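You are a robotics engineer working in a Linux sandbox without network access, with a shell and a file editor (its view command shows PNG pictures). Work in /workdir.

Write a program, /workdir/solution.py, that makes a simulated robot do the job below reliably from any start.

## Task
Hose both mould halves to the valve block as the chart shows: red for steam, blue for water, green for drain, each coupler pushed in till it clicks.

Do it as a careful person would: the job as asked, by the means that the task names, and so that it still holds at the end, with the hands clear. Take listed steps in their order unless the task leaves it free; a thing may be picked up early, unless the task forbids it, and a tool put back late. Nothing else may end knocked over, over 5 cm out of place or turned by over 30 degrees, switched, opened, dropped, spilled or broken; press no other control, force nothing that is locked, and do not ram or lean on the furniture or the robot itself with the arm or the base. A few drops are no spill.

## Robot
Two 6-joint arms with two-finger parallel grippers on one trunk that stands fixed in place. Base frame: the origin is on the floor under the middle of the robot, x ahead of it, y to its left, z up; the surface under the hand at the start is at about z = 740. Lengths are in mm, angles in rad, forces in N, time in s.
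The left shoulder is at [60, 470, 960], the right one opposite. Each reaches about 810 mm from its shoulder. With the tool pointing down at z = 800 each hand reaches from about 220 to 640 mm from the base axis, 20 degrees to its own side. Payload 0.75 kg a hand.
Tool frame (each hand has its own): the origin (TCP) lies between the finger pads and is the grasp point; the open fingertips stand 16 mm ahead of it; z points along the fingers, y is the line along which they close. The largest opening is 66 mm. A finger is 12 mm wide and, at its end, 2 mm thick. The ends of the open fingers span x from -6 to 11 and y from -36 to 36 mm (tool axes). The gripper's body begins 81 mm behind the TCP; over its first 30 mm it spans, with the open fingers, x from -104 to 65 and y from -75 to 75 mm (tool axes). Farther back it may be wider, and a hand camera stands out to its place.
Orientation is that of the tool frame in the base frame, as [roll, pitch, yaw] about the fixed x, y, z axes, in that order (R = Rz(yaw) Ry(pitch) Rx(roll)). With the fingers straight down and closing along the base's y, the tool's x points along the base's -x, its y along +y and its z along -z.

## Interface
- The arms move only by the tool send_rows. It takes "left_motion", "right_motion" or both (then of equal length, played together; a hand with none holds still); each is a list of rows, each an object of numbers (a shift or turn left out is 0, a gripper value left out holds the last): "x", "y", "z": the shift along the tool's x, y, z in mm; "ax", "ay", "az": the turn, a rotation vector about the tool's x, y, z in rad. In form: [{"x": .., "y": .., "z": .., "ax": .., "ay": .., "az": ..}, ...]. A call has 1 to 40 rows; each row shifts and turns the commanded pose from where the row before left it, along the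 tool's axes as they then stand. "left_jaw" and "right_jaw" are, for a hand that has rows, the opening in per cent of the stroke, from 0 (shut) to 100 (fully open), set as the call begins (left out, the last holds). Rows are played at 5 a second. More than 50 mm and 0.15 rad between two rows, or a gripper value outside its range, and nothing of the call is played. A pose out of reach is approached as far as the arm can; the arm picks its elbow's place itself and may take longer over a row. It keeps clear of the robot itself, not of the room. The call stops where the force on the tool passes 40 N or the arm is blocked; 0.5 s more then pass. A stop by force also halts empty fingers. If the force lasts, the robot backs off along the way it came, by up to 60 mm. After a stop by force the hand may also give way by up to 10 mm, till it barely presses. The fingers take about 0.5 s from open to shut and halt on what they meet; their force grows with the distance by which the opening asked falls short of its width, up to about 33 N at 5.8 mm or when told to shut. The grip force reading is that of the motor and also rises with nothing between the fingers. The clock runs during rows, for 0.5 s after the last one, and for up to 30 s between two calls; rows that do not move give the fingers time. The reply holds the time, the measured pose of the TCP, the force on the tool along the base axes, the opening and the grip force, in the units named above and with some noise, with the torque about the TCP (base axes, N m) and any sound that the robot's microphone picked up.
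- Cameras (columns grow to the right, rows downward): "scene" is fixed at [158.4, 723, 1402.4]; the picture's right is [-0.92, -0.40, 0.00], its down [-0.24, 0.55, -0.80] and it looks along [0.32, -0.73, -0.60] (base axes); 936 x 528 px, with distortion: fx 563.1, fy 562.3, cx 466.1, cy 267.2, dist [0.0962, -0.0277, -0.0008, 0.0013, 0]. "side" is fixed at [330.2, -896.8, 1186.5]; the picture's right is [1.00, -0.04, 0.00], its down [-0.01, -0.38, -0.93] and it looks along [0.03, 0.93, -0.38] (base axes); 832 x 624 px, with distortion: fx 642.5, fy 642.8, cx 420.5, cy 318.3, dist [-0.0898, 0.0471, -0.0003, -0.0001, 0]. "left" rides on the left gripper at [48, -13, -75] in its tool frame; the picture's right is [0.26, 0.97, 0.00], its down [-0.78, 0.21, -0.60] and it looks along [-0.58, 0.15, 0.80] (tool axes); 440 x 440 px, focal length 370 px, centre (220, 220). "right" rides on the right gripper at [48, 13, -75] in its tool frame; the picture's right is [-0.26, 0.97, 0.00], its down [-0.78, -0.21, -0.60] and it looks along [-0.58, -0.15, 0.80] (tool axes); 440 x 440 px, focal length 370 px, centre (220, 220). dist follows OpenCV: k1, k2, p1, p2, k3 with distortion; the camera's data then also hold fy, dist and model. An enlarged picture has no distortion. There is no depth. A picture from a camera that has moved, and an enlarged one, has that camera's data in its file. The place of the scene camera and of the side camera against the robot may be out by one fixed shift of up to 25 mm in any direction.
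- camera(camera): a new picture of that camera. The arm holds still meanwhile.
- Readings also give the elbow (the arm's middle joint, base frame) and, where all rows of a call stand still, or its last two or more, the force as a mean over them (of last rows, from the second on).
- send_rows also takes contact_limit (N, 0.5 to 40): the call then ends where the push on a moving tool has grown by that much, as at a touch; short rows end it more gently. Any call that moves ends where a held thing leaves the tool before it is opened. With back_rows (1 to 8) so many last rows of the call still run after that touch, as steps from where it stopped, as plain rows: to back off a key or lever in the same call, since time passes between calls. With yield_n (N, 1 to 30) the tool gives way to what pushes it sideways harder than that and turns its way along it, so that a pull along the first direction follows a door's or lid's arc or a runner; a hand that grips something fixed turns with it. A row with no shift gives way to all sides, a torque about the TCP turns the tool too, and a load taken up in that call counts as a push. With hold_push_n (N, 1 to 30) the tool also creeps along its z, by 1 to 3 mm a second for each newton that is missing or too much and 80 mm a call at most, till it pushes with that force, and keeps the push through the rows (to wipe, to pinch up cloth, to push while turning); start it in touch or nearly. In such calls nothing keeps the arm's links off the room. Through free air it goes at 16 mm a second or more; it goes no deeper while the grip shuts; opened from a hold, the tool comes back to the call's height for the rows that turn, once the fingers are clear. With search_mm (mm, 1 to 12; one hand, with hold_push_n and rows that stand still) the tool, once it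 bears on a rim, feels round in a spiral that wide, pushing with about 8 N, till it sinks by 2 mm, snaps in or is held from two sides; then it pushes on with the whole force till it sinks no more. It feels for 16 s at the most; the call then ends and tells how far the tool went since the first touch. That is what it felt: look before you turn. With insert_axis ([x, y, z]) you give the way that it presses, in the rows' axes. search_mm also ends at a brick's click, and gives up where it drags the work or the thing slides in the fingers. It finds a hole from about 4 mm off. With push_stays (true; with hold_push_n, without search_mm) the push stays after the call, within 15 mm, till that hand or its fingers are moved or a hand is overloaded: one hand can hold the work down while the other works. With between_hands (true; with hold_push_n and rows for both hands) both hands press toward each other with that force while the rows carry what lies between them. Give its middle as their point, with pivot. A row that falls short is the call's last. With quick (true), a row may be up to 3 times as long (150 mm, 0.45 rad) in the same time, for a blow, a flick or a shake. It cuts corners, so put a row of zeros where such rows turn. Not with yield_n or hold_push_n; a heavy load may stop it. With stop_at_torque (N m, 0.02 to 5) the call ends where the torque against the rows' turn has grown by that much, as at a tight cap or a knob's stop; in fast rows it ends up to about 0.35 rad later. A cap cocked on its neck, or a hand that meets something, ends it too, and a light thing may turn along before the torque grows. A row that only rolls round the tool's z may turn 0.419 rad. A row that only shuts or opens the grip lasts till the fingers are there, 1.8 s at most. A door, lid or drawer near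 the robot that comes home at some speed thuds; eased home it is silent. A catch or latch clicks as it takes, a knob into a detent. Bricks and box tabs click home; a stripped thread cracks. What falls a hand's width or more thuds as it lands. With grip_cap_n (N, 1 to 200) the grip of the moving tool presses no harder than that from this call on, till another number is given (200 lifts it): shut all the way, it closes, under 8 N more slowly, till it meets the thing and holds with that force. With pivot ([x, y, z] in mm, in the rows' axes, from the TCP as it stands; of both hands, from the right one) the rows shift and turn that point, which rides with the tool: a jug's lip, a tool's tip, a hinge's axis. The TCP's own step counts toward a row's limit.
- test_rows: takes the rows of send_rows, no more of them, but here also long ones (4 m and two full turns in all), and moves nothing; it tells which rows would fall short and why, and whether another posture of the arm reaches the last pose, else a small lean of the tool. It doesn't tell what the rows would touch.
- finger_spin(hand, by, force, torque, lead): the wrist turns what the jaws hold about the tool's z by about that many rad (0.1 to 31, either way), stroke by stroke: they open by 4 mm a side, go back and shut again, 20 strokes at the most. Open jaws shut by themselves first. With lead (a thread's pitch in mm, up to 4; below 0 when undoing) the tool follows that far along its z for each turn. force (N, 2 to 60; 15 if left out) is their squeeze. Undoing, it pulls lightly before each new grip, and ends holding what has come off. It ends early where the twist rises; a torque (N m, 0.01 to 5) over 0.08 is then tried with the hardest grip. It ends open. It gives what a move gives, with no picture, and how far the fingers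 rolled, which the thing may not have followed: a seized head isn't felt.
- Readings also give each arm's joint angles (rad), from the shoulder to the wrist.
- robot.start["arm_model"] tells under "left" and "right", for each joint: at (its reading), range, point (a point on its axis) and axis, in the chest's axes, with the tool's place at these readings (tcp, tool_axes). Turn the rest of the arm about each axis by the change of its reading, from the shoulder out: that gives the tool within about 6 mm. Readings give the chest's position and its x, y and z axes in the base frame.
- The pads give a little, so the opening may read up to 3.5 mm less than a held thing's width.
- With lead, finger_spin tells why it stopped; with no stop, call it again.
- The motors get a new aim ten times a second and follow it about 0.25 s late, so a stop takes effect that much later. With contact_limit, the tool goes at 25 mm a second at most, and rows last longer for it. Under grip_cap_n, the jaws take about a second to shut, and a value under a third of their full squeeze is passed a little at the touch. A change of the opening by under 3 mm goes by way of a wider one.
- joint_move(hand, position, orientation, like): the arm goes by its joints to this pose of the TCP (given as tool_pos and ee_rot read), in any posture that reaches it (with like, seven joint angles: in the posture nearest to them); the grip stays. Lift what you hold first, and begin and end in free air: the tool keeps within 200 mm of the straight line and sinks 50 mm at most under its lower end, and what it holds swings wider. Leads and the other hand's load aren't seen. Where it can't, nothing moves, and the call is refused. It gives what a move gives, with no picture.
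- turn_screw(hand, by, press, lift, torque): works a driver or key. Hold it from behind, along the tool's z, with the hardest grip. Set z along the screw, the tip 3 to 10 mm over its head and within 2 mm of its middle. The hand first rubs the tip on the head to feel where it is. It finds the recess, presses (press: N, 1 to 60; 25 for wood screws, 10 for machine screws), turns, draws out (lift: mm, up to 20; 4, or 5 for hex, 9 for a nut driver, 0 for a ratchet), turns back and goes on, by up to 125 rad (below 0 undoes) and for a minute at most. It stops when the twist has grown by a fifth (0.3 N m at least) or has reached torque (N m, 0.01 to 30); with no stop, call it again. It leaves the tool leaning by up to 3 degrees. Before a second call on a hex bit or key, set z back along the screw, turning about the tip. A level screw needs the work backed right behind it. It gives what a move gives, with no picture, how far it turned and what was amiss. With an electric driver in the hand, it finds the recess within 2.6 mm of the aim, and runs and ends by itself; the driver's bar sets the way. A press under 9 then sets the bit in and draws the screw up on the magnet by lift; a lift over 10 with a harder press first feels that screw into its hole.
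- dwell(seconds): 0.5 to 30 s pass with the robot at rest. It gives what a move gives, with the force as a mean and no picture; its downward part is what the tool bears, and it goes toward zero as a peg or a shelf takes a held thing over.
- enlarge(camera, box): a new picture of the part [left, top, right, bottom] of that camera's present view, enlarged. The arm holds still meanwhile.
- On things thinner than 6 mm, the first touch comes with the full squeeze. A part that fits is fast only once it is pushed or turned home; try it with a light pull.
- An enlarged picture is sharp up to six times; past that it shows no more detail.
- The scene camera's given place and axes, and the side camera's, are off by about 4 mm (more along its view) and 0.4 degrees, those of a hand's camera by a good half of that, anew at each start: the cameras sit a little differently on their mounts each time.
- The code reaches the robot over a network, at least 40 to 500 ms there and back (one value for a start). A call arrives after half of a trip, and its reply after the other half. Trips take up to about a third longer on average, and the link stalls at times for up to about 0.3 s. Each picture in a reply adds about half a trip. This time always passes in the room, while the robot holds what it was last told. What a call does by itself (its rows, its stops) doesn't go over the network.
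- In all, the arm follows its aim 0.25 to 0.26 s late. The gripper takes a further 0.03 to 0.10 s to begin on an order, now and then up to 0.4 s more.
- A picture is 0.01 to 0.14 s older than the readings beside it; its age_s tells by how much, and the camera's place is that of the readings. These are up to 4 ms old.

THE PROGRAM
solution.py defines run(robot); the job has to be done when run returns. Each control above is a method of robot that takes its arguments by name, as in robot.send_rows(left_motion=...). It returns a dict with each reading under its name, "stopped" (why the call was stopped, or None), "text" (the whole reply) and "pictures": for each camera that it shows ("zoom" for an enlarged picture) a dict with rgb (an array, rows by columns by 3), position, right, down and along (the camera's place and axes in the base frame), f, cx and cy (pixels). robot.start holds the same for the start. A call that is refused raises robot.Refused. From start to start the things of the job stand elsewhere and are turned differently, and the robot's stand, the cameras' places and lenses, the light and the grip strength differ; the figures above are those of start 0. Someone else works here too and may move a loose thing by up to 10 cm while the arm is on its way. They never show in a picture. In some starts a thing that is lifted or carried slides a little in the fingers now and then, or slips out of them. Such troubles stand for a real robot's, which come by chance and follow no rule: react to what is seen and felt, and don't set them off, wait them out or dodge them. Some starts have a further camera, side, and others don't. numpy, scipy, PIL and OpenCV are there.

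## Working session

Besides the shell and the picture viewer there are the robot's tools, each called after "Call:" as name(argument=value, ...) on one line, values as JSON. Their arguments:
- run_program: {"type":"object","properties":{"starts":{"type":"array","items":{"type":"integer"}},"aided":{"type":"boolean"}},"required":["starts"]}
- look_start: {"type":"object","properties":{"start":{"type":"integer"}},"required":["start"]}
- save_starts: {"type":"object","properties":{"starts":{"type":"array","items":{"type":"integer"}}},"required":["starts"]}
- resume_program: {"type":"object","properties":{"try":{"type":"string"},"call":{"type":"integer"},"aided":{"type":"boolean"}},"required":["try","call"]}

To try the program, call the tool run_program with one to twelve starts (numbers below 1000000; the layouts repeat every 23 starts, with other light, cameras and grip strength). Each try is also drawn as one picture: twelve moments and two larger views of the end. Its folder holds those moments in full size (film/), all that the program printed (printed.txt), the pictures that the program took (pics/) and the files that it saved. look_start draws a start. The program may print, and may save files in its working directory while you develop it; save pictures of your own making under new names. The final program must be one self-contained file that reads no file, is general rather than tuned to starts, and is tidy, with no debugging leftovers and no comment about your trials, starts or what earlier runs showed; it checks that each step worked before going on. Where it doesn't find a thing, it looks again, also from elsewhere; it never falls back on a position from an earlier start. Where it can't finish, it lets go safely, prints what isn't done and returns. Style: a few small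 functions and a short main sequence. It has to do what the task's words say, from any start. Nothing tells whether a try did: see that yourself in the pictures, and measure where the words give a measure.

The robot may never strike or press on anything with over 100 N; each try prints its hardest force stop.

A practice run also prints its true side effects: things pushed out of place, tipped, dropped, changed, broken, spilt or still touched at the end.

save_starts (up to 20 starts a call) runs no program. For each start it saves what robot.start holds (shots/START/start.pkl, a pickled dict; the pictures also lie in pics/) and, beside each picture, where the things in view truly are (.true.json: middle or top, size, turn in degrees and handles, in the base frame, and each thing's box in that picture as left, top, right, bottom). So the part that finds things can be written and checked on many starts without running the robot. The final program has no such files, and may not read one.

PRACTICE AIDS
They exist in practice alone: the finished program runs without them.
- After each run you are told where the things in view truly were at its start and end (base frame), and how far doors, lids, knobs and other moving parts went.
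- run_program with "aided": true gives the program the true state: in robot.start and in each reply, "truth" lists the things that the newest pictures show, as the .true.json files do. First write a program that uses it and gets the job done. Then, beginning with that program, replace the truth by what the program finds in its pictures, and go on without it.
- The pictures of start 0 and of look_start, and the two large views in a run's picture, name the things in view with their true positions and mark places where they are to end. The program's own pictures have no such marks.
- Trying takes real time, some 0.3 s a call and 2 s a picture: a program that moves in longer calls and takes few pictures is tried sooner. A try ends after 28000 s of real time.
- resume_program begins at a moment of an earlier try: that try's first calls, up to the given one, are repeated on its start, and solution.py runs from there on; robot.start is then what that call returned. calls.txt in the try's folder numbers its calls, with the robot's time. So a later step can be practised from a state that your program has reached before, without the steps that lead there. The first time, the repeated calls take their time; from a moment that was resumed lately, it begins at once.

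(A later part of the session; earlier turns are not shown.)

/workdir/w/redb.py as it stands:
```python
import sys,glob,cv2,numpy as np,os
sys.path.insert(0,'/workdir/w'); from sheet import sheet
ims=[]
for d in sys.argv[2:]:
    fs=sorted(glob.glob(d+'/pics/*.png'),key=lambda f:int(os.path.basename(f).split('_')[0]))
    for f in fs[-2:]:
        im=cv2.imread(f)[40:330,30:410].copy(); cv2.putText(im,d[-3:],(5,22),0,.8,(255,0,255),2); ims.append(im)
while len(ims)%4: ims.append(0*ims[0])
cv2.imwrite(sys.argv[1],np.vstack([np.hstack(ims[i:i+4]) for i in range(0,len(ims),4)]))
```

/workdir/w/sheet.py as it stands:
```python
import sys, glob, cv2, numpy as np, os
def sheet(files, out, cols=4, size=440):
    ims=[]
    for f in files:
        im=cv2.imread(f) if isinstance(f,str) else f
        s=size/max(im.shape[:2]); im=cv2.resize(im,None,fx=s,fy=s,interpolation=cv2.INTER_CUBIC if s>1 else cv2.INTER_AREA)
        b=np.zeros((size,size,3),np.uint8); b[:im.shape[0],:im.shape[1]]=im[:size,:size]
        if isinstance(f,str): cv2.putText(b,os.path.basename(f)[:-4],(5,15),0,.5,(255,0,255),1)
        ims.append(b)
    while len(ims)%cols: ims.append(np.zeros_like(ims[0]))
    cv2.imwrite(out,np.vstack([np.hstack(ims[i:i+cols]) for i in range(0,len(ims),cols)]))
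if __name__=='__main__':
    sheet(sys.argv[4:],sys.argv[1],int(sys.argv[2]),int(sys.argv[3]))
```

Call:
run_program(starts=[518,519,520,521,522,523,524,525,526,527,528])

```text
start 518: the program ran to its end; ended at 776 s after 600 calls; force stops 0; side effects: none; picture: runs/035_start518/film.png
truly, at the start (base frame, mm): green hose middle [387.0, 450.0, 745.0]; green coupler middle [469.0, 539.0, 749.0], turned -60.0 degrees; green coupler middle [505.0, 476.0, 749.0], turned -60.0 degrees; red hose middle [288.0, 322.0, 745.0]; red coupler middle [394.0, 378.0, 749.0], turned -80.0 degrees; red coupler middle [407.0, 307.0, 749.0], turned -80.0 degrees; blue hose middle [377.0, 130.0, 745.0]; blue coupler middle [415.0, 249.0, 749.0], turned -36.0 degrees; blue coupler middle [491.0, 182.0, 750.0], turned -48.0 degrees; green hose middle [436.0, 192.0, 764.0]; green coupler middle [519.0, 130.0, 750.0], turned 65.0 degrees; green coupler middle [506.0, 102.0, 751.0], turned 23.0 degrees; blue hose middle [279.0, -67.0, 745.0]; blue coupler middle [391.0, -23.0, 749.0], turned -86.0 degrees; blue coupler middle [397.0, -94.0, 749.0], turned -86.0 degrees; red hose middle [305.0, -262.0, 745.0]
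truly, at the end (base frame, mm): green hose middle [449.0, 247.0, 765.0]; green coupler middle [556.0, 340.0, 780.0], turned -89.0 degrees; green coupler middle [556.0, 156.0, 780.0], turned -91.0 degrees; red hose middle [449.0, 343.0, 769.0]; red coupler middle [556.0, 440.0, 780.0], turned -89.0 degrees; red coupler middle [556.0, 248.0, 780.0], turned -91.0 degrees; blue hose middle [449.0, 294.0, 768.0]; blue coupler middle [556.0, 390.0, 780.0], turned -89.0 degrees; blue coupler middle [556.0, 203.0, 780.0], turned -92.0 degrees; green hose middle [449.0, -83.0, 777.0]; green coupler middle [556.0, -180.0, 780.0], turned 89.0 degrees; green coupler middle [556.0, 12.0, 780.0], turned 91.0 degrees; blue hose middle [448.0, -36.0, 775.0]; blue coupler middle [556.0, -129.0, 780.0], turned 88.0 degrees; blue coupler middle [556.0, 57.0, 780.0], turned 92.0 degrees; red hose middle [449.0, 12.0, 766.0]
blue hose B: the fingers closed on 0 mm, which is no coupler.
red hose A: the hose slipped out of the fingers.

start 519: the program ran to its end; ended at 673 s after 486 calls; force stops 0; side effects: none; picture: runs/035_start519/film.png
truly, at the start (base frame, mm): green hose middle [261.0, 473.0, 745.0]; green coupler middle [379.0, 447.0, 749.0], turned -120.0 degrees; green coupler middle [343.0, 384.0, 749.0], turned -120.0 degrees; red hose middle [299.0, 241.0, 745.0]; red coupler middle [393.0, 316.0, 749.0], turned -69.0 degrees; red coupler middle [419.0, 249.0, 749.0], turned -69.0 degrees; blue hose middle [379.0, 96.0, 745.0]; blue coupler middle [479.0, 162.0, 749.0], turned -74.0 degrees; blue coupler middle [500.0, 93.0, 749.0], turned -74.0 degrees; green hose middle [333.0, -5.0, 745.0]; green coupler middle [447.0, 39.0, 749.0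], turned -85.0 degrees; green coupler middle [447.0, -32.0, 749.0], turned -85.0 degrees; blue hose middle [349.0, -136.0, 745.0]; blue coupler middle [453.0, -77.0, 749.0], turned -78.0 degrees; blue coupler middle [469.0, -147.0, 749.0], turned -78.0 degrees; red hose middle [313.0, -316.0, 745.0]
truly, at the end (base frame, mm): green hose middle [449.0, 197.0, 766.0]; green coupler middle [556.0, 290.0, 780.0], turned -89.0 degrees; green coupler middle [556.0, 107.0, 780.0], turned -92.0 degrees; red hose middle [449.0, 292.0, 769.0]; red coupler middle [556.0, 389.0, 780.0], turned -89.0 degrees; red coupler middle [556.0, 198.0, 780.0], turned -91.0 degrees; blue hose middle [449.0, 243.0, 767.0]; blue coupler middle [556.0, 339.0, 780.0], turned -88.0 degrees; blue coupler middle [556.0, 152.0, 780.0], turned -91.0 degrees; green hose middle [449.0, -134.0, 769.0]; green coupler middle [556.0, -38.0, 780.0], turned -89.0 degrees; green coupler middle [556.0, -230.0, 780.0], turned -91.0 degrees; blue hose middle [449.0, -86.0, 768.0]; blue coupler middle [556.0, 7.0, 780.0], turned -88.0 degrees; blue coupler middle [556.0, -179.0, 780.0], turned -91.0 degrees; red hose middle [449.0, -38.0, 767.0]

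start 520: the program ran to its end; ended at 602 s after 485 calls; force stops 0; side effects: none; picture: runs/035_start520/film.png
truly, at the start (base frame, mm): green hose middle [353.0, 416.0, 745.0]; green coupler middle [441.0, 499.0, 749.0], turned -64.0 degrees; green coupler middle [473.0, 435.0, 749.0], turned -65.0 degrees; red hose middle [303.0, 301.0, 754.0]; red coupler middle [414.0, 294.0, 750.0], turned 100.0 degrees; red coupler middle [407.0, 268.0, 750.0], turned 59.0 degrees; blue hose middle [355.0, 214.0, 745.0]; blue coupler middle [472.0, 181.0, 749.0], turned -121.0 degrees; blue coupler middle [432.0, 124.0, 749.0], turned -121.0 degrees; green hose middle [313.0, -16.0, 745.0]; green coupler middle [418.0, 42.0, 749.0], turned -79.0 degrees; green coupler middle [433.0, -28.0, 749.0], turned -78.0 degrees; blue hose middle [398.0, -129.0, 745.0]; blue coupler middle [517.0, -118.0, 749.0], turned -102.0 degrees; blue coupler middle [502.0, -189.0, 749.0], turned -102.0 degrees; red hose middle [266.0, -163.0, 747.0]
truly, at the end (base frame, mm): green hose middle [449.0, 197.0, 767.0]; green coupler middle [556.0, 290.0, 780.0], turned -89.0 degrees; green coupler middle [556.0, 106.0, 780.0], turned -91.0 degrees; red hose middle [449.0, 296.0, 777.0]; red coupler middle [556.0, 199.0, 780.0], turned 88.0 degrees; red coupler middle [556.0, 390.0, 780.0], turned 91.0 degrees; blue hose middle [449.0, 246.0, 770.0]; blue coupler middle [556.0, 340.0, 780.0], turned -89.0 degrees; blue coupler middle [556.0, 153.0, 780.0], turned -91.0 degrees; green hose middle [450.0, -133.0, 769.0]; green coupler middle [556.0, -38.0, 780.0], turned -89.0 degrees; green coupler middle [556.0, -230.0, 780.0], turned -91.0 degrees; blue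 hose middle [449.0, -86.0, 767.0]; blue coupler middle [556.0, 7.0, 780.0], turned -88.0 degrees; blue coupler middle [556.0, -179.0, 780.0], turned -91.0 degrees; red hose middle [449.0, -37.0, 767.0]

start 521: the program ran to its end; ended at 527 s after 471 calls; force stops 0; side effects: none; picture: runs/035_start521/film.png
truly, at the start (base frame, mm): green hose middle [393.0, 414.0, 745.0]; green coupler middle [512.0, 400.0, 749.0], turned -114.0 degrees; green coupler middle [483.0, 334.0, 749.0], turned -114.0 degrees; red hose middle [313.0, 276.0, 745.0]; red coupler middle [433.0, 274.0, 749.0], turned -108.0 degrees; red coupler middle [411.0, 205.0, 749.0], turned -108.0 degrees; blue hose middle [405.0, 136.0, 745.0]; blue coupler middle [520.0, 171.0, 749.0], turned -90.0 degrees; blue coupler middle [519.0, 99.0, 749.0], turned -90.0 degrees; green hose middle [400.0, -115.0, 748.0]; green coupler middle [481.0, -22.0, 749.0], turned -61.0 degrees; green coupler middle [514.0, -87.0, 749.0], turned -61.0 degrees; blue hose middle [361.0, -209.0, 748.0]; blue coupler middle [441.0, -120.0, 749.0], turned -56.0 degrees; blue coupler middle [459.0, -155.0, 750.0], turned -43.0 degrees; red hose middle [367.0, -304.0, 745.0]
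truly, at the end (base frame, mm): green hose middle [449.0, 146.0, 764.0]; green coupler middle [556.0, 239.0, 780.0], turned -89.0 degrees; green coupler middle [556.0, 57.0, 780.0], turned -92.0 degrees; red hose middle [450.0, 243.0, 768.0]; red coupler middle [556.0, 340.0, 780.0], turned -89.0 degrees; red coupler middle [556.0, 148.0, 780.0], turned -91.0 degrees; blue hose middle [449.0, 193.0, 766.0]; blue coupler middle [556.0, 289.0, 780.0], turned -89.0 degrees; blue coupler middle [556.0, 102.0, 780.0], turned -91.0 degrees; green hose middle [450.0, -188.0, 771.0]; green coupler middle [556.0, -88.0, 780.0], turned -89.0 degrees; green coupler middle [556.0, -280.0, 780.0], turned -91.0 degrees; blue hose middle [449.0, -135.0, 773.0]; blue coupler middle [556.0, -229.0, 780.0], turned 89.0 degrees; blue coupler middle [556.0, -42.0, 780.0], turned 91.0 degrees; red hose middle [448.0, -88.0, 768.0]

start 522: the program ran to its end; ended at 686 s after 501 calls; force stops 0; side effects: none; picture: runs/035_start522/film.png
truly, at the start (base frame, mm): green hose middle [454.0, 496.0, 745.0]; green coupler middle [567.0, 538.0, 749.0], turned -87.0 degrees; green coupler middle [571.0, 466.0, 749.0], turned -87.0 degrees; red hose middle [314.0, 273.0, 745.0]; red coupler middle [413.0, 342.0, 749.0], turned -73.0 degrees; red coupler middle [435.0, 273.0, 749.0], turned -73.0 degrees; blue hose middle [365.0, 105.0, 745.0]; blue coupler middle [455.0, 185.0, 749.0], turned -65.0 degrees; blue coupler middle [485.0, 120.0, 749.0], turned -65.0 degrees; green hose middle [340.0, -5.0, 745.0]; green coupler middle [456.0, 25.0, 749.0], turned -93.0 degrees; green coupler middle [453.0, -47.0, 749.0], turned -93.0 degrees; blue hose middle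 [391.0, -176.0, 745.0]; blue coupler middle [498.0, -121.0, 749.0], turned -80.0 degrees; blue coupler middle [511.0, -192.0, 749.0], turned -80.0 degrees; red hose middle [425.0, -369.0, 745.0]
truly, at the end (base frame, mm): green hose middle [449.0, 197.0, 767.0]; green coupler middle [556.0, 289.0, 780.0], turned -89.0 degrees; green coupler middle [556.0, 107.0, 780.0], turned -92.0 degrees; red hose middle [449.0, 292.0, 770.0]; red coupler middle [556.0, 389.0, 780.0], turned -89.0 degrees; red coupler middle [556.0, 199.0, 780.0], turned -91.0 degrees; blue hose middle [449.0, 244.0, 768.0]; blue coupler middle [556.0, 339.0, 780.0], turned -88.0 degrees; blue coupler middle [556.0, 153.0, 780.0], turned -92.0 degrees; green hose middle [450.0, -133.0, 767.0]; green coupler middle [556.0, -39.0, 780.0], turned -88.0 degrees; green coupler middle [556.0, -229.0, 780.0], turned -91.0 degrees; blue hose middle [449.0, -86.0, 767.0]; blue coupler middle [556.0, 7.0, 780.0], turned -88.0 degrees; blue coupler middle [556.0, -179.0, 780.0], turned -91.0 degrees; red hose middle [448.0, -38.0, 766.0]

start 523: the program ran to its end; ended at 666 s after 495 calls; force stops 0; side effects: none; picture: runs/035_start523/film.png
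truly, at the start (base frame, mm): green hose middle [394.0, 468.0, 745.0]; green coupler middle [514.0, 462.0, 749.0], turned -110.0 degrees; green coupler middle [489.0, 395.0, 749.0], turned -110.0 degrees; red hose middle [379.0, 282.0, 745.0]; red coupler middle [488.0, 333.0, 749.0], turned -83.0 degrees; red coupler middle [497.0, 261.0, 749.0], turned -82.0 degrees; blue hose middle [343.0, 72.0, 745.0]; blue coupler middle [427.0, 157.0, 749.0], turned -62.0 degrees; blue coupler middle [461.0, 93.0, 749.0], turned -62.0 degrees; green hose middle [367.0, -71.0, 745.0]; green coupler middle [485.0, -32.0, 749.0], turned -87.0 degrees; green coupler middle [480.0, -109.0, 749.0], turned -89.0 degrees; blue hose middle [293.0, -264.0, 745.0]; blue coupler middle [332.0, -147.0, 749.0], turned -36.0 degrees; blue coupler middle [402.0, -206.0, 749.0], turned -44.0 degrees; red hose middle [393.0, -375.0, 745.0]
truly, at the end (base frame, mm): green hose middle [449.0, 146.0, 766.0]; green coupler middle [556.0, 240.0, 780.0], turned -89.0 degrees; green coupler middle [556.0, 57.0, 780.0], turned -91.0 degrees; red hose middle [449.0, 242.0, 770.0]; red coupler middle [556.0, 340.0, 780.0], turned -89.0 degrees; red coupler middle [556.0, 149.0, 780.0], turned -91.0 degrees; blue hose middle [449.0, 195.0, 767.0]; blue coupler middle [556.0, 290.0, 780.0], turned -89.0 degrees; blue coupler middle [556.0, 103.0, 780.0], turned -91.0 degrees; green hose middle [450.0, -183.0, 767.0]; green coupler middle [556.0, -88.0, 780.0], turned -89.0 degrees; green coupler middle [556.0, -279.0, 780.0], turned -91.0 degrees; blue hose middle [450.0, -135.0, 765.0]; blue coupler middle [556.0, -42.0, 780.0], turned -88.0 degrees; blue coupler middle [556.0, -229.0, 780.0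], turned -91.0 degrees; red hose middle [449.0, -87.0, 763.0]

start 524: the program ran to its end; ended at 744 s after 504 calls; force stops 0; side effects: none; picture: runs/035_start524/film.png
truly, at the start (base frame, mm): green hose middle [344.0, 485.0, 747.0]; green coupler middle [457.0, 514.0, 749.0], turned -91.0 degrees; green coupler middle [457.0, 483.0, 750.0], turned -74.0 degrees; red hose middle [385.0, 432.0, 749.0]; red coupler middle [497.0, 398.0, 749.0], turned -121.0 degrees; red coupler middle [479.0, 366.0, 750.0], turned -108.0 degrees; blue hose middle [354.0, 247.0, 745.0]; blue coupler middle [470.0, 214.0, 749.0], turned -123.0 degrees; blue coupler middle [431.0, 154.0, 749.0], turned -123.0 degrees; green hose middle [388.0, 137.0, 748.0]; green coupler middle [503.0, 153.0, 749.0], turned -96.0 degrees; green coupler middle [496.0, 81.0, 750.0], turned -95.0 degrees; blue hose middle [390.0, 15.0, 745.0]; blue coupler middle [501.0, -31.0, 749.0], turned -130.0 degrees; blue coupler middle [455.0, -86.0, 749.0], turned -130.0 degrees; red hose middle [301.0, -251.0, 745.0]
truly, at the end (base frame, mm): green hose middle [449.0, 246.0, 766.0]; green coupler middle [556.0, 340.0, 780.0], turned -89.0 degrees; green coupler middle [556.0, 157.0, 780.0], turned -92.0 degrees; red hose middle [449.0, 345.0, 775.0]; red coupler middle [556.0, 249.0, 780.0], turned 89.0 degrees; red coupler middle [556.0, 440.0, 780.0], turned 91.0 degrees; blue hose middle [449.0, 295.0, 766.0]; blue coupler middle [556.0, 390.0, 780.0], turned -89.0 degrees; blue coupler middle [556.0, 203.0, 780.0], turned -91.0 degrees; green hose middle [449.0, -79.0, 775.0]; green coupler middle [556.0, 12.0, 780.0], turned -88.0 degrees; green coupler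 middle [556.0, -179.0, 780.0], turned -91.0 degrees; blue hose middle [449.0, -36.0, 768.0]; blue coupler middle [556.0, 57.0, 780.0], turned -88.0 degrees; blue coupler middle [556.0, -129.0, 780.0], turned -91.0 degrees; red hose middle [449.0, 13.0, 767.0]

start 525: the program ran to its end; ended at 679 s after 504 calls; force stops 0; side effects: none; picture: runs/035_start525/film.png
truly, at the start (base frame, mm): green hose middle [353.0, 494.0, 745.0]; green coupler middle [456.0, 557.0, 749.0], turned -76.0 degrees; green coupler middle [474.0, 487.0, 749.0], turned -76.0 degrees; red hose middle [379.0, 391.0, 745.0]; red coupler middle [488.0, 442.0, 749.0], turned -82.0 degrees; red coupler middle [498.0, 371.0, 749.0], turned -82.0 degrees; blue hose middle [325.0, 274.0, 745.0]; blue coupler middle [443.0, 254.0, 749.0], turned -117.0 degrees; blue coupler middle [411.0, 190.0, 749.0], turned -117.0 degrees; green hose middle [401.0, 107.0, 745.0]; green coupler middle [519.0, 84.0, 749.0], turned -118.0 degrees; green coupler middle [485.0, 21.0, 749.0], turned -118.0 degrees; blue hose middle [390.0, -25.0, 745.0]; blue coupler middle [509.0, -44.0, 749.0], turned -116.0 degrees; blue coupler middle [477.0, -108.0, 749.0], turned -116.0 degrees; red hose middle [284.0, -222.0, 745.0]
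truly, at the end (base frame, mm): green hose middle [449.0, 247.0, 765.0]; green coupler middle [556.0, 339.0, 780.0], turned -89.0 degrees; green coupler middle [556.0, 157.0, 780.0], turned -92.0 degrees; red hose middle [449.0, 342.0, 770.0]; red coupler middle [556.0, 439.0, 780.0], turned -88.0 degrees; red coupler middle [556.0, 248.0, 780.0], turned -91.0 degrees; blue hose middle [449.0, 295.0, 767.0]; blue coupler middle [556.0, 389.0, 780.0], turned -89.0 degrees; blue coupler middle [556.0, 203.0, 780.0], turned -91.0 degrees; green hose middle [449.0, -84.0, 769.0]; green coupler middle [556.0, 11.0, 780.0], turned -88.0 degrees; green coupler middle [556.0, -180.0, 780.0], turned -91.0 degrees; blue hose middle [449.0, -36.0, 769.0]; blue coupler middle [556.0, 57.0, 780.0], turned -88.0 degrees; blue coupler middle [556.0, -129.0, 780.0], turned -91.0 degrees; red hose middle [448.0, 13.0, 767.0]

start 526: the program ran to its end; ended at 771 s after 481 calls; force stops 0; side effects: none; picture: runs/035_start526/film.png
truly, at the start (base frame, mm): green hose middle [404.0, 301.0, 745.0]; green coupler middle [481.0, 394.0, 750.0], turned -57.0 degrees; green coupler middle [520.0, 330.0, 749.0], turned -58.0 degrees; red hose middle [350.0, 331.0, 752.0]; red coupler middle [472.0, 339.0, 751.0], turned -106.0 degrees; red coupler middle [447.0, 253.0, 751.0], turned -112.0 degrees; blue hose middle [399.0, 123.0, 745.0]; blue coupler middle [519.0, 148.0, 749.0], turned -94.0 degrees; blue coupler middle [506.0, 76.0, 749.0], turned -93.0 degrees; green hose middle [321.0, 53.0, 745.0]; green coupler middle [438.0, 21.0, 749.0], turned -122.0 degrees; green coupler middle [398.0, -39.0, 749.0], turned -123.0 degrees; blue hose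 middle [358.0, -235.0, 745.0]; blue coupler middle [431.0, -140.0, 749.0], turned -55.0 degrees; blue coupler middle [473.0, -199.0, 749.0], turned -55.0 degrees; red hose middle [369.0, -432.0, 745.0]
truly, at the end (base frame, mm): green hose middle [448.0, 146.0, 772.0]; green coupler middle [556.0, 239.0, 780.0], turned -88.0 degrees; green coupler middle [556.0, 57.0, 780.0], turned -92.0 degrees; red hose middle [450.0, 245.0, 765.0]; red coupler middle [556.0, 340.0, 780.0], turned -89.0 degrees; red coupler middle [556.0, 148.0, 780.0], turned -91.0 degrees; blue hose middle [448.0, 194.0, 775.0]; blue coupler middle [556.0, 289.0, 780.0], turned -88.0 degrees; blue coupler middle [556.0, 103.0, 780.0], turned -92.0 degrees; green hose middle [449.0, -185.0, 769.0]; green coupler middle [556.0, -89.0, 780.0], turned -88.0 degrees; green coupler middle [556.0, -280.0, 780.0], turned -91.0 degrees; blue hose middle [449.0, -135.0, 766.0]; blue coupler middle [556.0, -43.0, 780.0], turned -89.0 degrees; blue coupler middle [556.0, -229.0, 780.0], turned -91.0 degrees; red hose middle [449.0, -88.0, 766.0]

start 527: the program ran to its end; ended at 886 s after 607 calls; force stops 0; side effects: none; picture: runs/035_start527/film.png
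truly, at the start (base frame, mm): green hose middle [277.0, 565.0, 745.0]; green coupler middle [392.0, 527.0, 749.0], turned -126.0 degrees; green coupler middle [350.0, 468.0, 749.0], turned -125.0 degrees; red hose middle [329.0, 362.0, 745.0]; red coupler middle [439.0, 411.0, 749.0], turned -83.0 degrees; red coupler middle [448.0, 340.0, 749.0], turned -83.0 degrees; blue hose middle [278.0, 182.0, 745.0]; blue coupler middle [383.0, 240.0, 749.0], turned -78.0 degrees; blue coupler middle [397.0, 169.0, 749.0], turned -78.0 degrees; green hose middle [301.0, 3.0, 745.0]; green coupler middle [398.0, 74.0, 749.0], turned -71.0 degrees; green coupler middle [421.0, 6.0, 749.0], turned -71.0 degrees; blue hose middle [270.0, -134.0, 745.0]; blue coupler middle [348.0, -42.0, 749.0], turned -57.0 degrees; blue coupler middle [387.0, -103.0, 749.0], turned -57.0 degrees; red hose middle [366.0, -294.0, 745.0]
truly, at the end (base frame, mm): green hose middle [399.0, 247.0, 767.0]; green coupler middle [506.0, 339.0, 780.0], turned -89.0 degrees; green coupler middle [506.0, 157.0, 780.0], turned -92.0 degrees; red hose middle [399.0, 343.0, 768.0]; red coupler middle [506.0, 440.0, 780.0], turned -90.0 degrees; red coupler middle [506.0, 249.0, 780.0], turned -91.0 degrees; blue hose middle [400.0, 289.0, 768.0]; blue coupler middle [506.0, 389.0, 780.0], turned -89.0 degrees; blue coupler middle [506.0, 203.0, 780.0], turned -92.0 degrees; green hose middle [399.0, -84.0, 770.0]; green coupler middle [506.0, 11.0, 780.0], turned -88.0 degrees; green coupler middle [506.0, -180.0, 780.0], turned -91.0 degrees; blue hose middle [399.0, -36.0, 768.0]; blue coupler middle [506.0, 57.0, 780.0], turned -88.0 degrees; blue coupler middle [506.0, -129.0, 780.0], turned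 -91.0 degrees; red hose middle [399.0, 10.0, 765.0]
blue hose A: another hose is caught in the fingers.
blue hose A: the coupler is not where it was.

start 528: the program ran to its end; ended at 1022 s after 775 calls; force stops 1, the hardest at 40 N; side effects: none; picture: runs/035_start528/film.png
truly, at the start (base frame, mm): green hose middle [347.0, 344.0, 745.0]; green coupler middle [445.0, 413.0, 749.0], turned -72.0 degrees; green coupler middle [467.0, 345.0, 749.0], turned -72.0 degrees; red hose middle [295.0, 185.0, 745.0]; red coupler middle [414.0, 197.0, 749.0], turned -101.0 degrees; red coupler middle [400.0, 127.0, 749.0], turned -101.0 degrees; blue hose middle [275.0, 1.0, 745.0]; blue coupler middle [375.0, 68.0, 749.0], turned -73.0 degrees; blue coupler middle [395.0, -1.0, 749.0], turned -73.0 degrees; green hose middle [329.0, -99.0, 745.0]; green coupler middle [444.0, -64.0, 749.0], turned -90.0 degrees; green coupler middle [444.0, -136.0, 749.0], turned -90.0 degrees; blue hose middle [291.0, -252.0, 745.0]; blue coupler middle [406.0, -217.0, 749.0], turned -90.0 degrees; blue coupler middle [406.0, -289.0, 749.0], turned -90.0 degrees; red hose middle [355.0, -425.0, 745.0]
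truly, at the end (base frame, mm): green hose middle [399.0, 96.0, 764.0]; green coupler middle [506.0, 189.0, 779.0], turned -89.0 degrees; green coupler middle [506.0, 7.0, 780.0], turned -92.0 degrees; red hose middle [400.0, 196.0, 769.0]; red coupler middle [506.0, 290.0, 780.0], turned -89.0 degrees; red coupler middle [506.0, 98.0, 780.0], turned -91.0 degrees; blue hose middle [403.0, 153.0, 779.0]; blue coupler middle [506.0, 53.0, 780.0], turned -93.0 degrees; blue coupler middle [506.0, 239.0, 780.0], turned -88.0 degrees; green hose middle [399.0, -234.0, 768.0]; green coupler middle [506.0, -138.0, 780.0], turned -89.0 degrees; green coupler middle [506.0, -330.0, 780.0], turned -91.0 degrees; blue hose middle [399.0, -185.0, 766.0]; blue coupler middle [506.0, -92.0, 780.0], turned -89.0 degrees; blue coupler middle [506.0, -279.0, 780.0], turned -91.0 degrees; red hose middle [399.0, -137.0, 764.0]
blue hose A: the fingers did not close on the hose.
blue hose A: a move was stopped (stopped in row 5 (left hand): the held thing left the tool; the commanded pose is now the measured one).
blue hose A: the hose is caught.
blue hose A: the hose is not where it was.
blue hose A: the hose is not where it was.
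blue hose A: the coupler is not where it was.
blue hose A: the coupler is not where it was.
blue hose A: the hose is not where it was.
blue hose A: the hose is not where it was.
blue hose A: the hose is not where it was.
blue hose A: the coupler has swung in the fingers.
blue hose A: the hose is caught.
blue hose A: the coupler is not where it was.
blue hose A: the coupler is not where it was.
```

```bash
cd /workdir && python3 w/redb.py /tmp/s1.jpg runs/034_start*; python3 w/redb.py /tmp/s2.jpg runs/035_start*; cmp solution.py runs/035_start528/solution.py && cmp solution.py w/final_034.py && echo identical; grep -l "Not done\|Stopped early" runs/03[45]_*/printed.txt
```

```text
identical
```

View /tmp/s1.jpg

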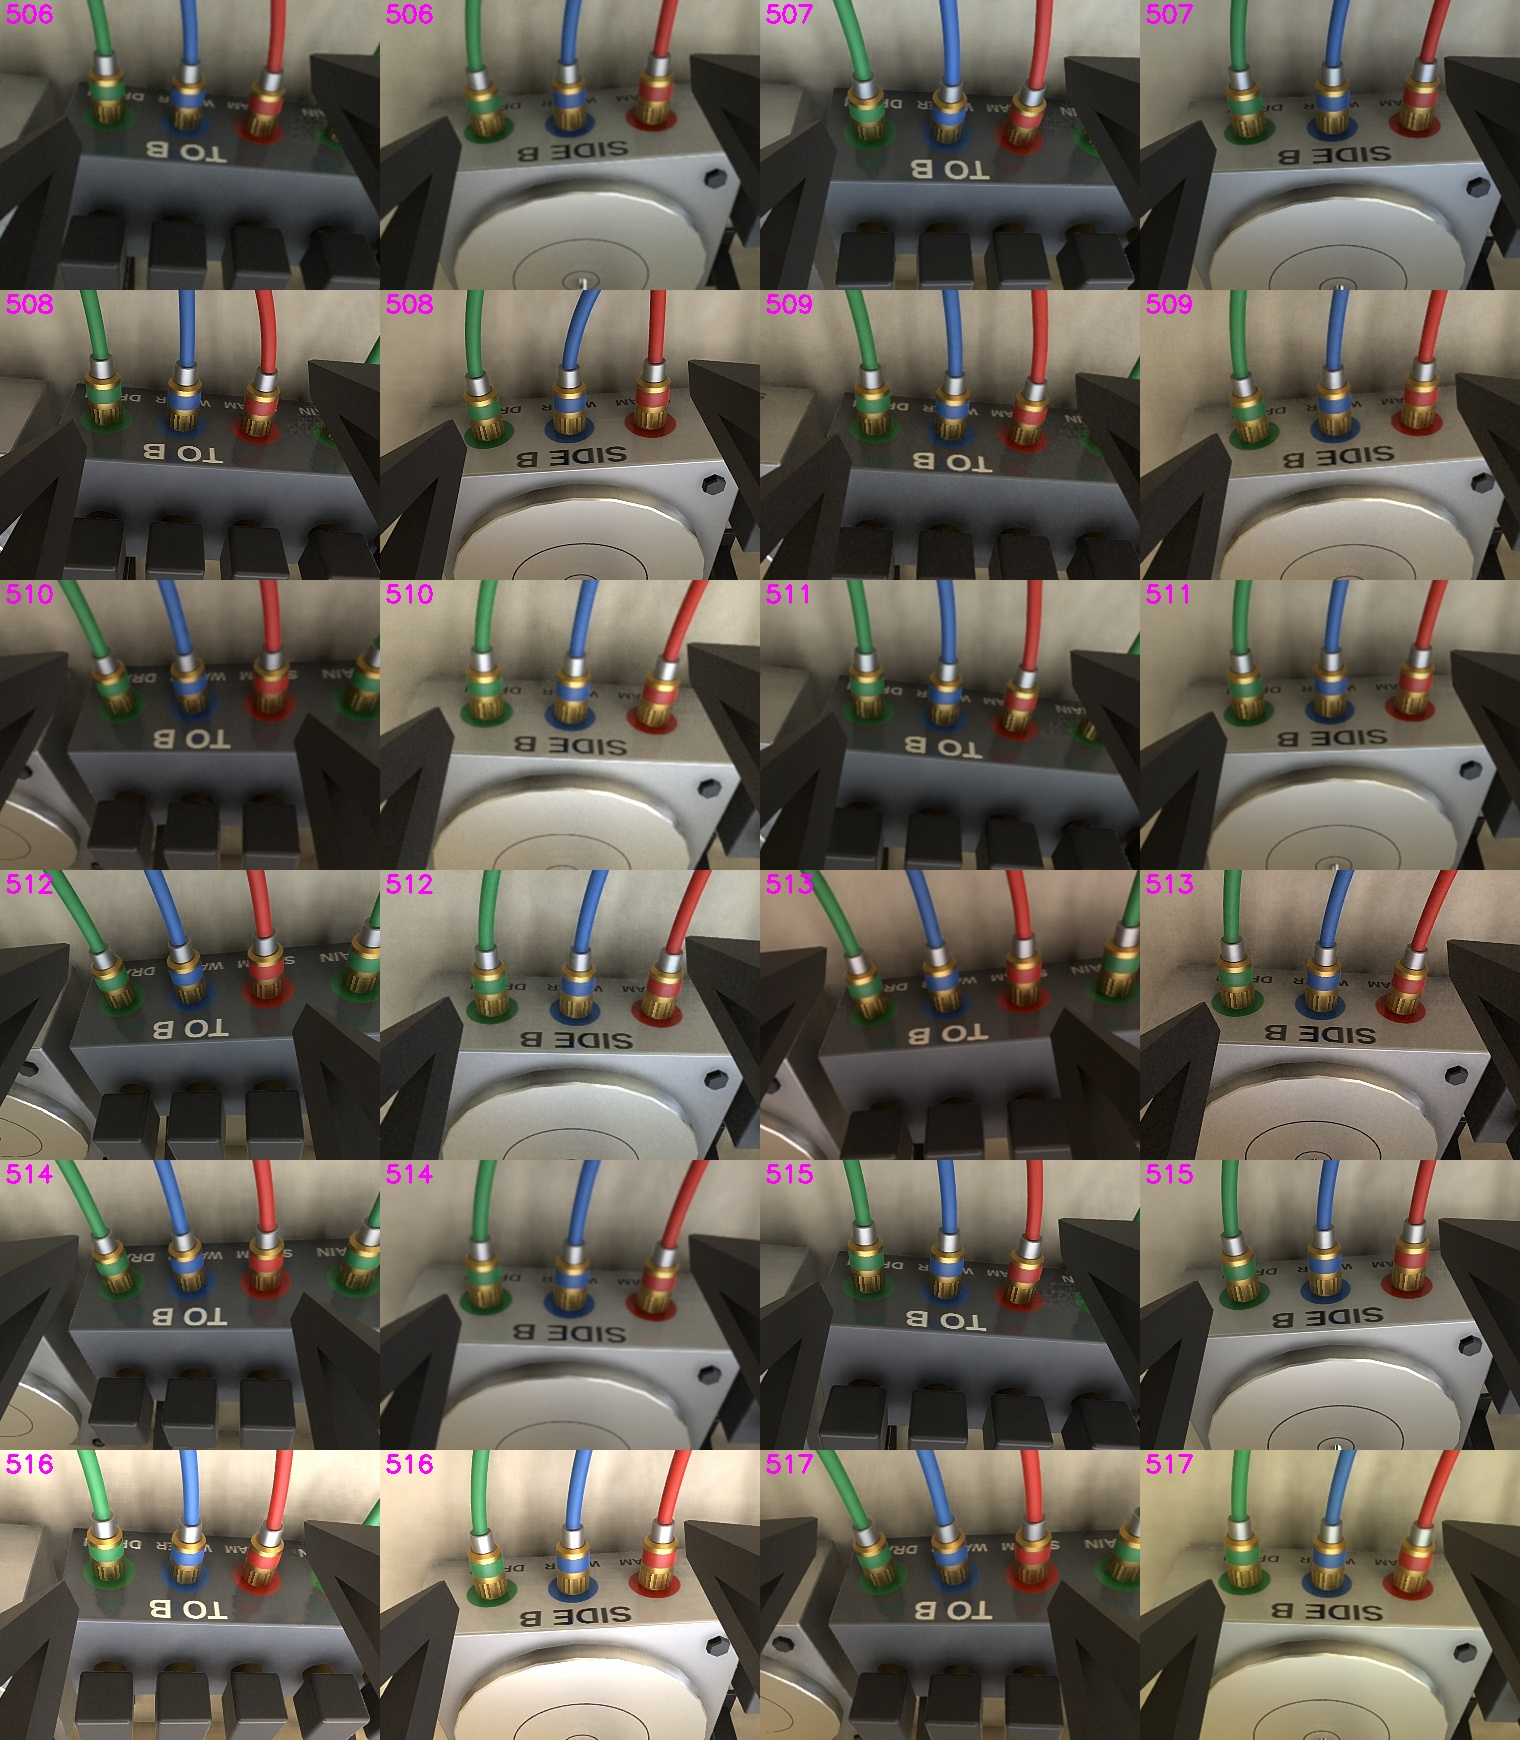

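View /tmp/s2.jpg

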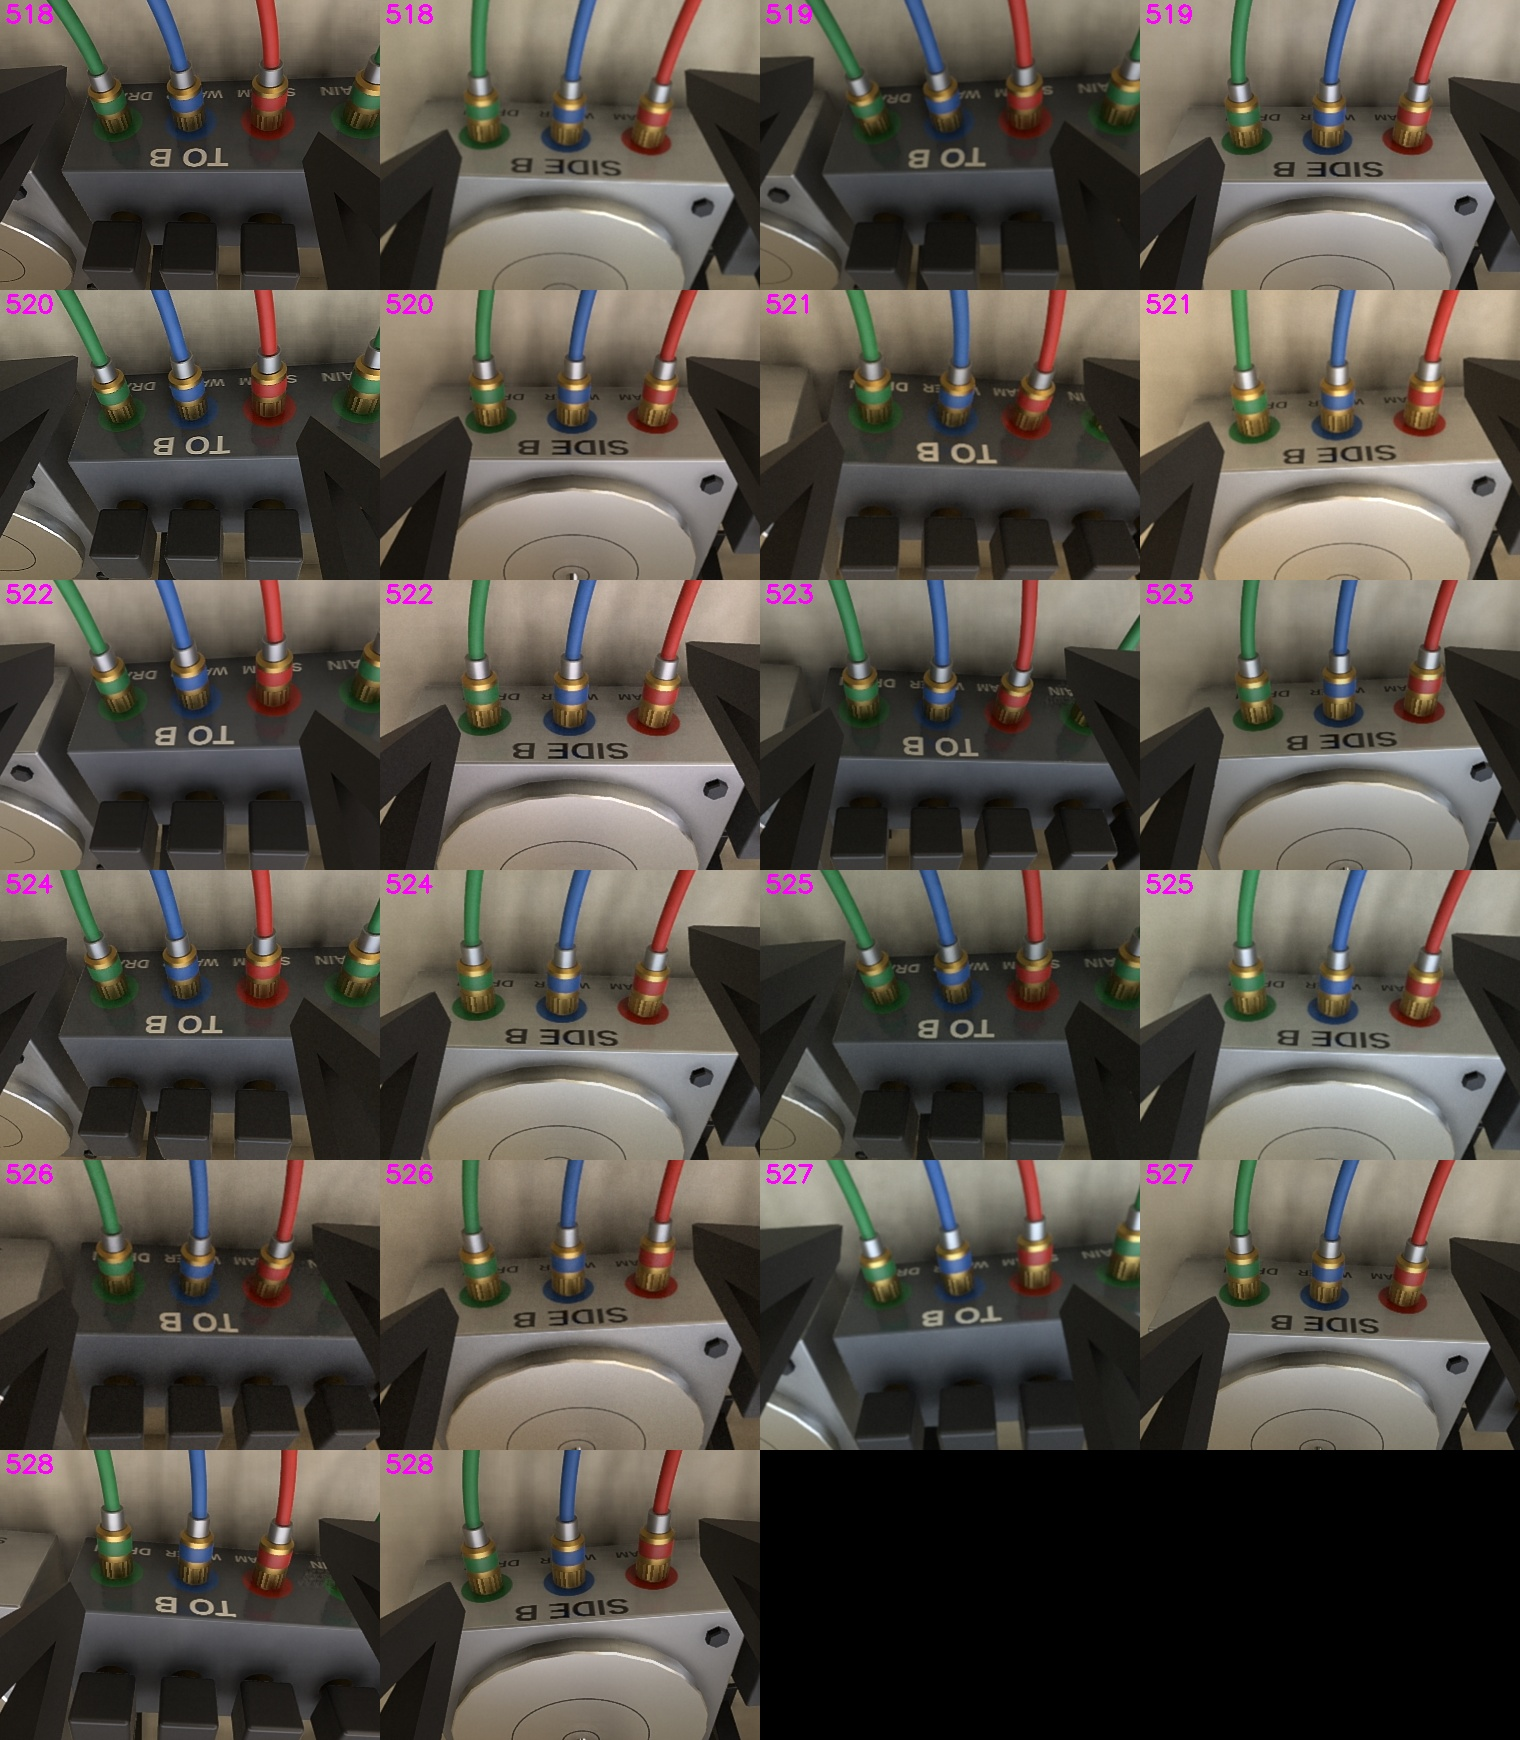

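```bash
cd /workdir/runs/035_start528/pics && ls *_left.png | wc -l && python3 ../../../w/sheet.py /tmp/s.jpg 6 240 $(ls *_left.png | tail -112 | awk 'NR%4==0' | head -24 ) $(ls *_left.png | tail -3); cd /workdir; for d in runs/03[45]_start*; do n=$(grep -c "hose [AB]:" $d/printed.txt); [ $n -gt 0 ] && echo $d $n; done
```

```text
131
runs/034_start506 1
runs/034_start510 1
runs/034_start511 2
runs/034_start514 1
runs/035_start518 2
runs/035_start527 2
runs/035_start528 14
```

View /tmp/s.jpg

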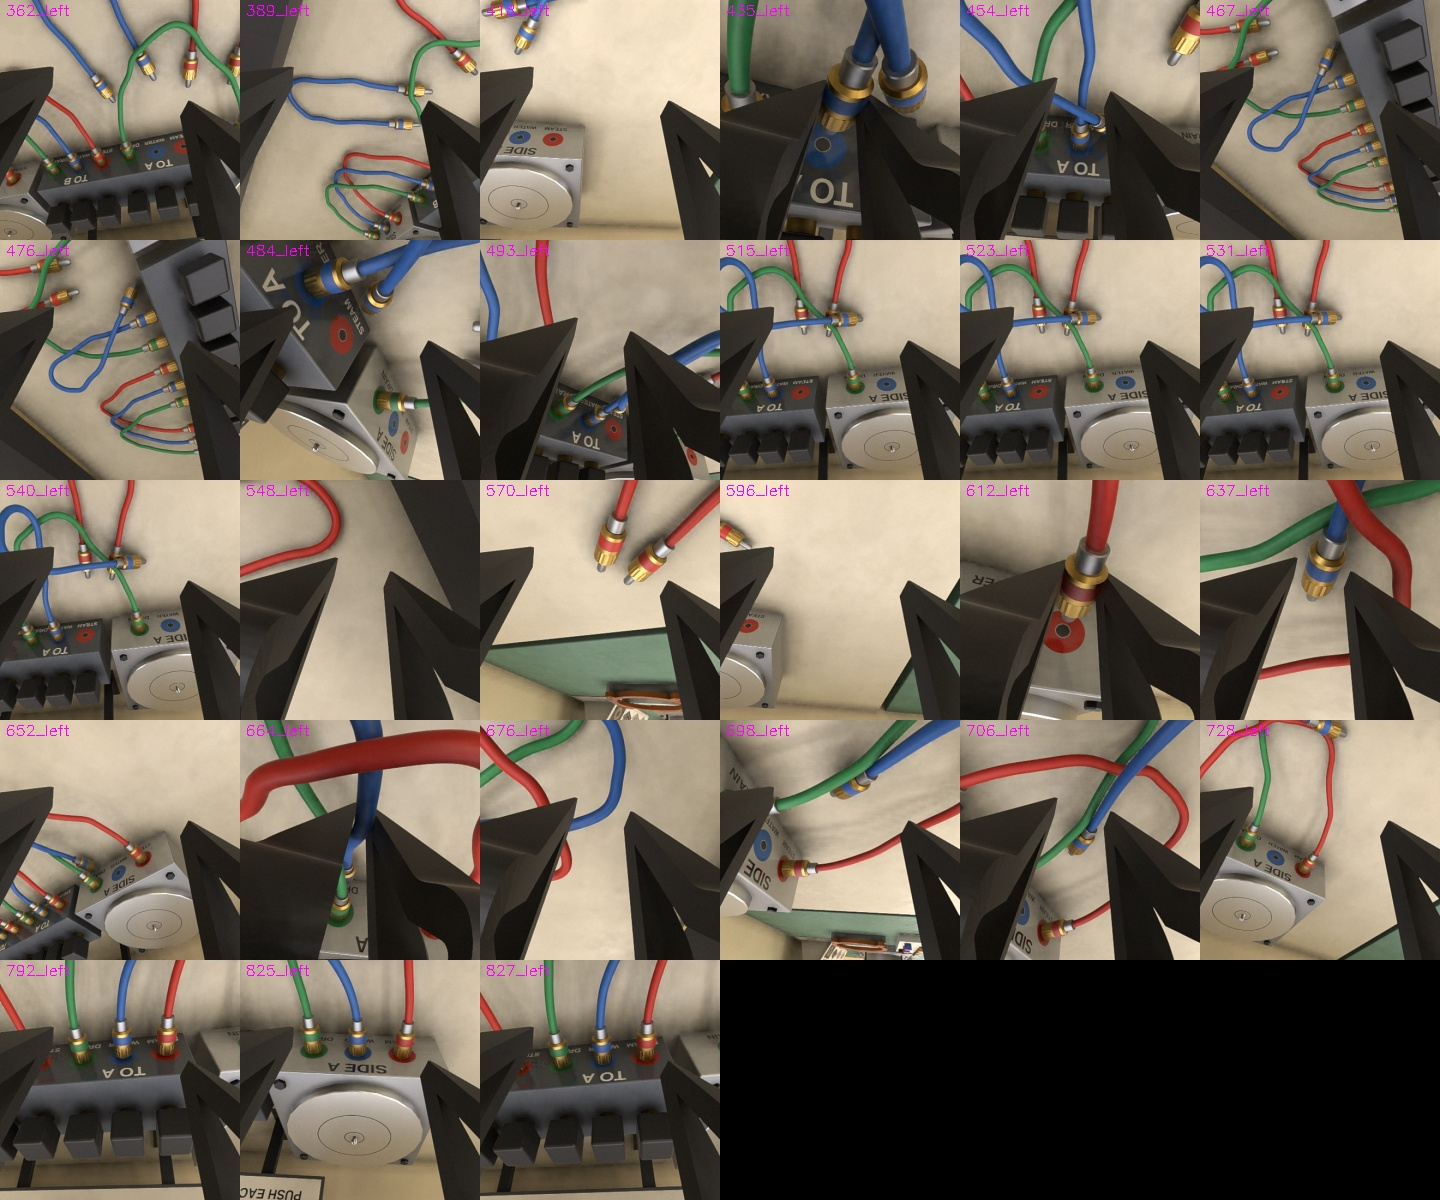

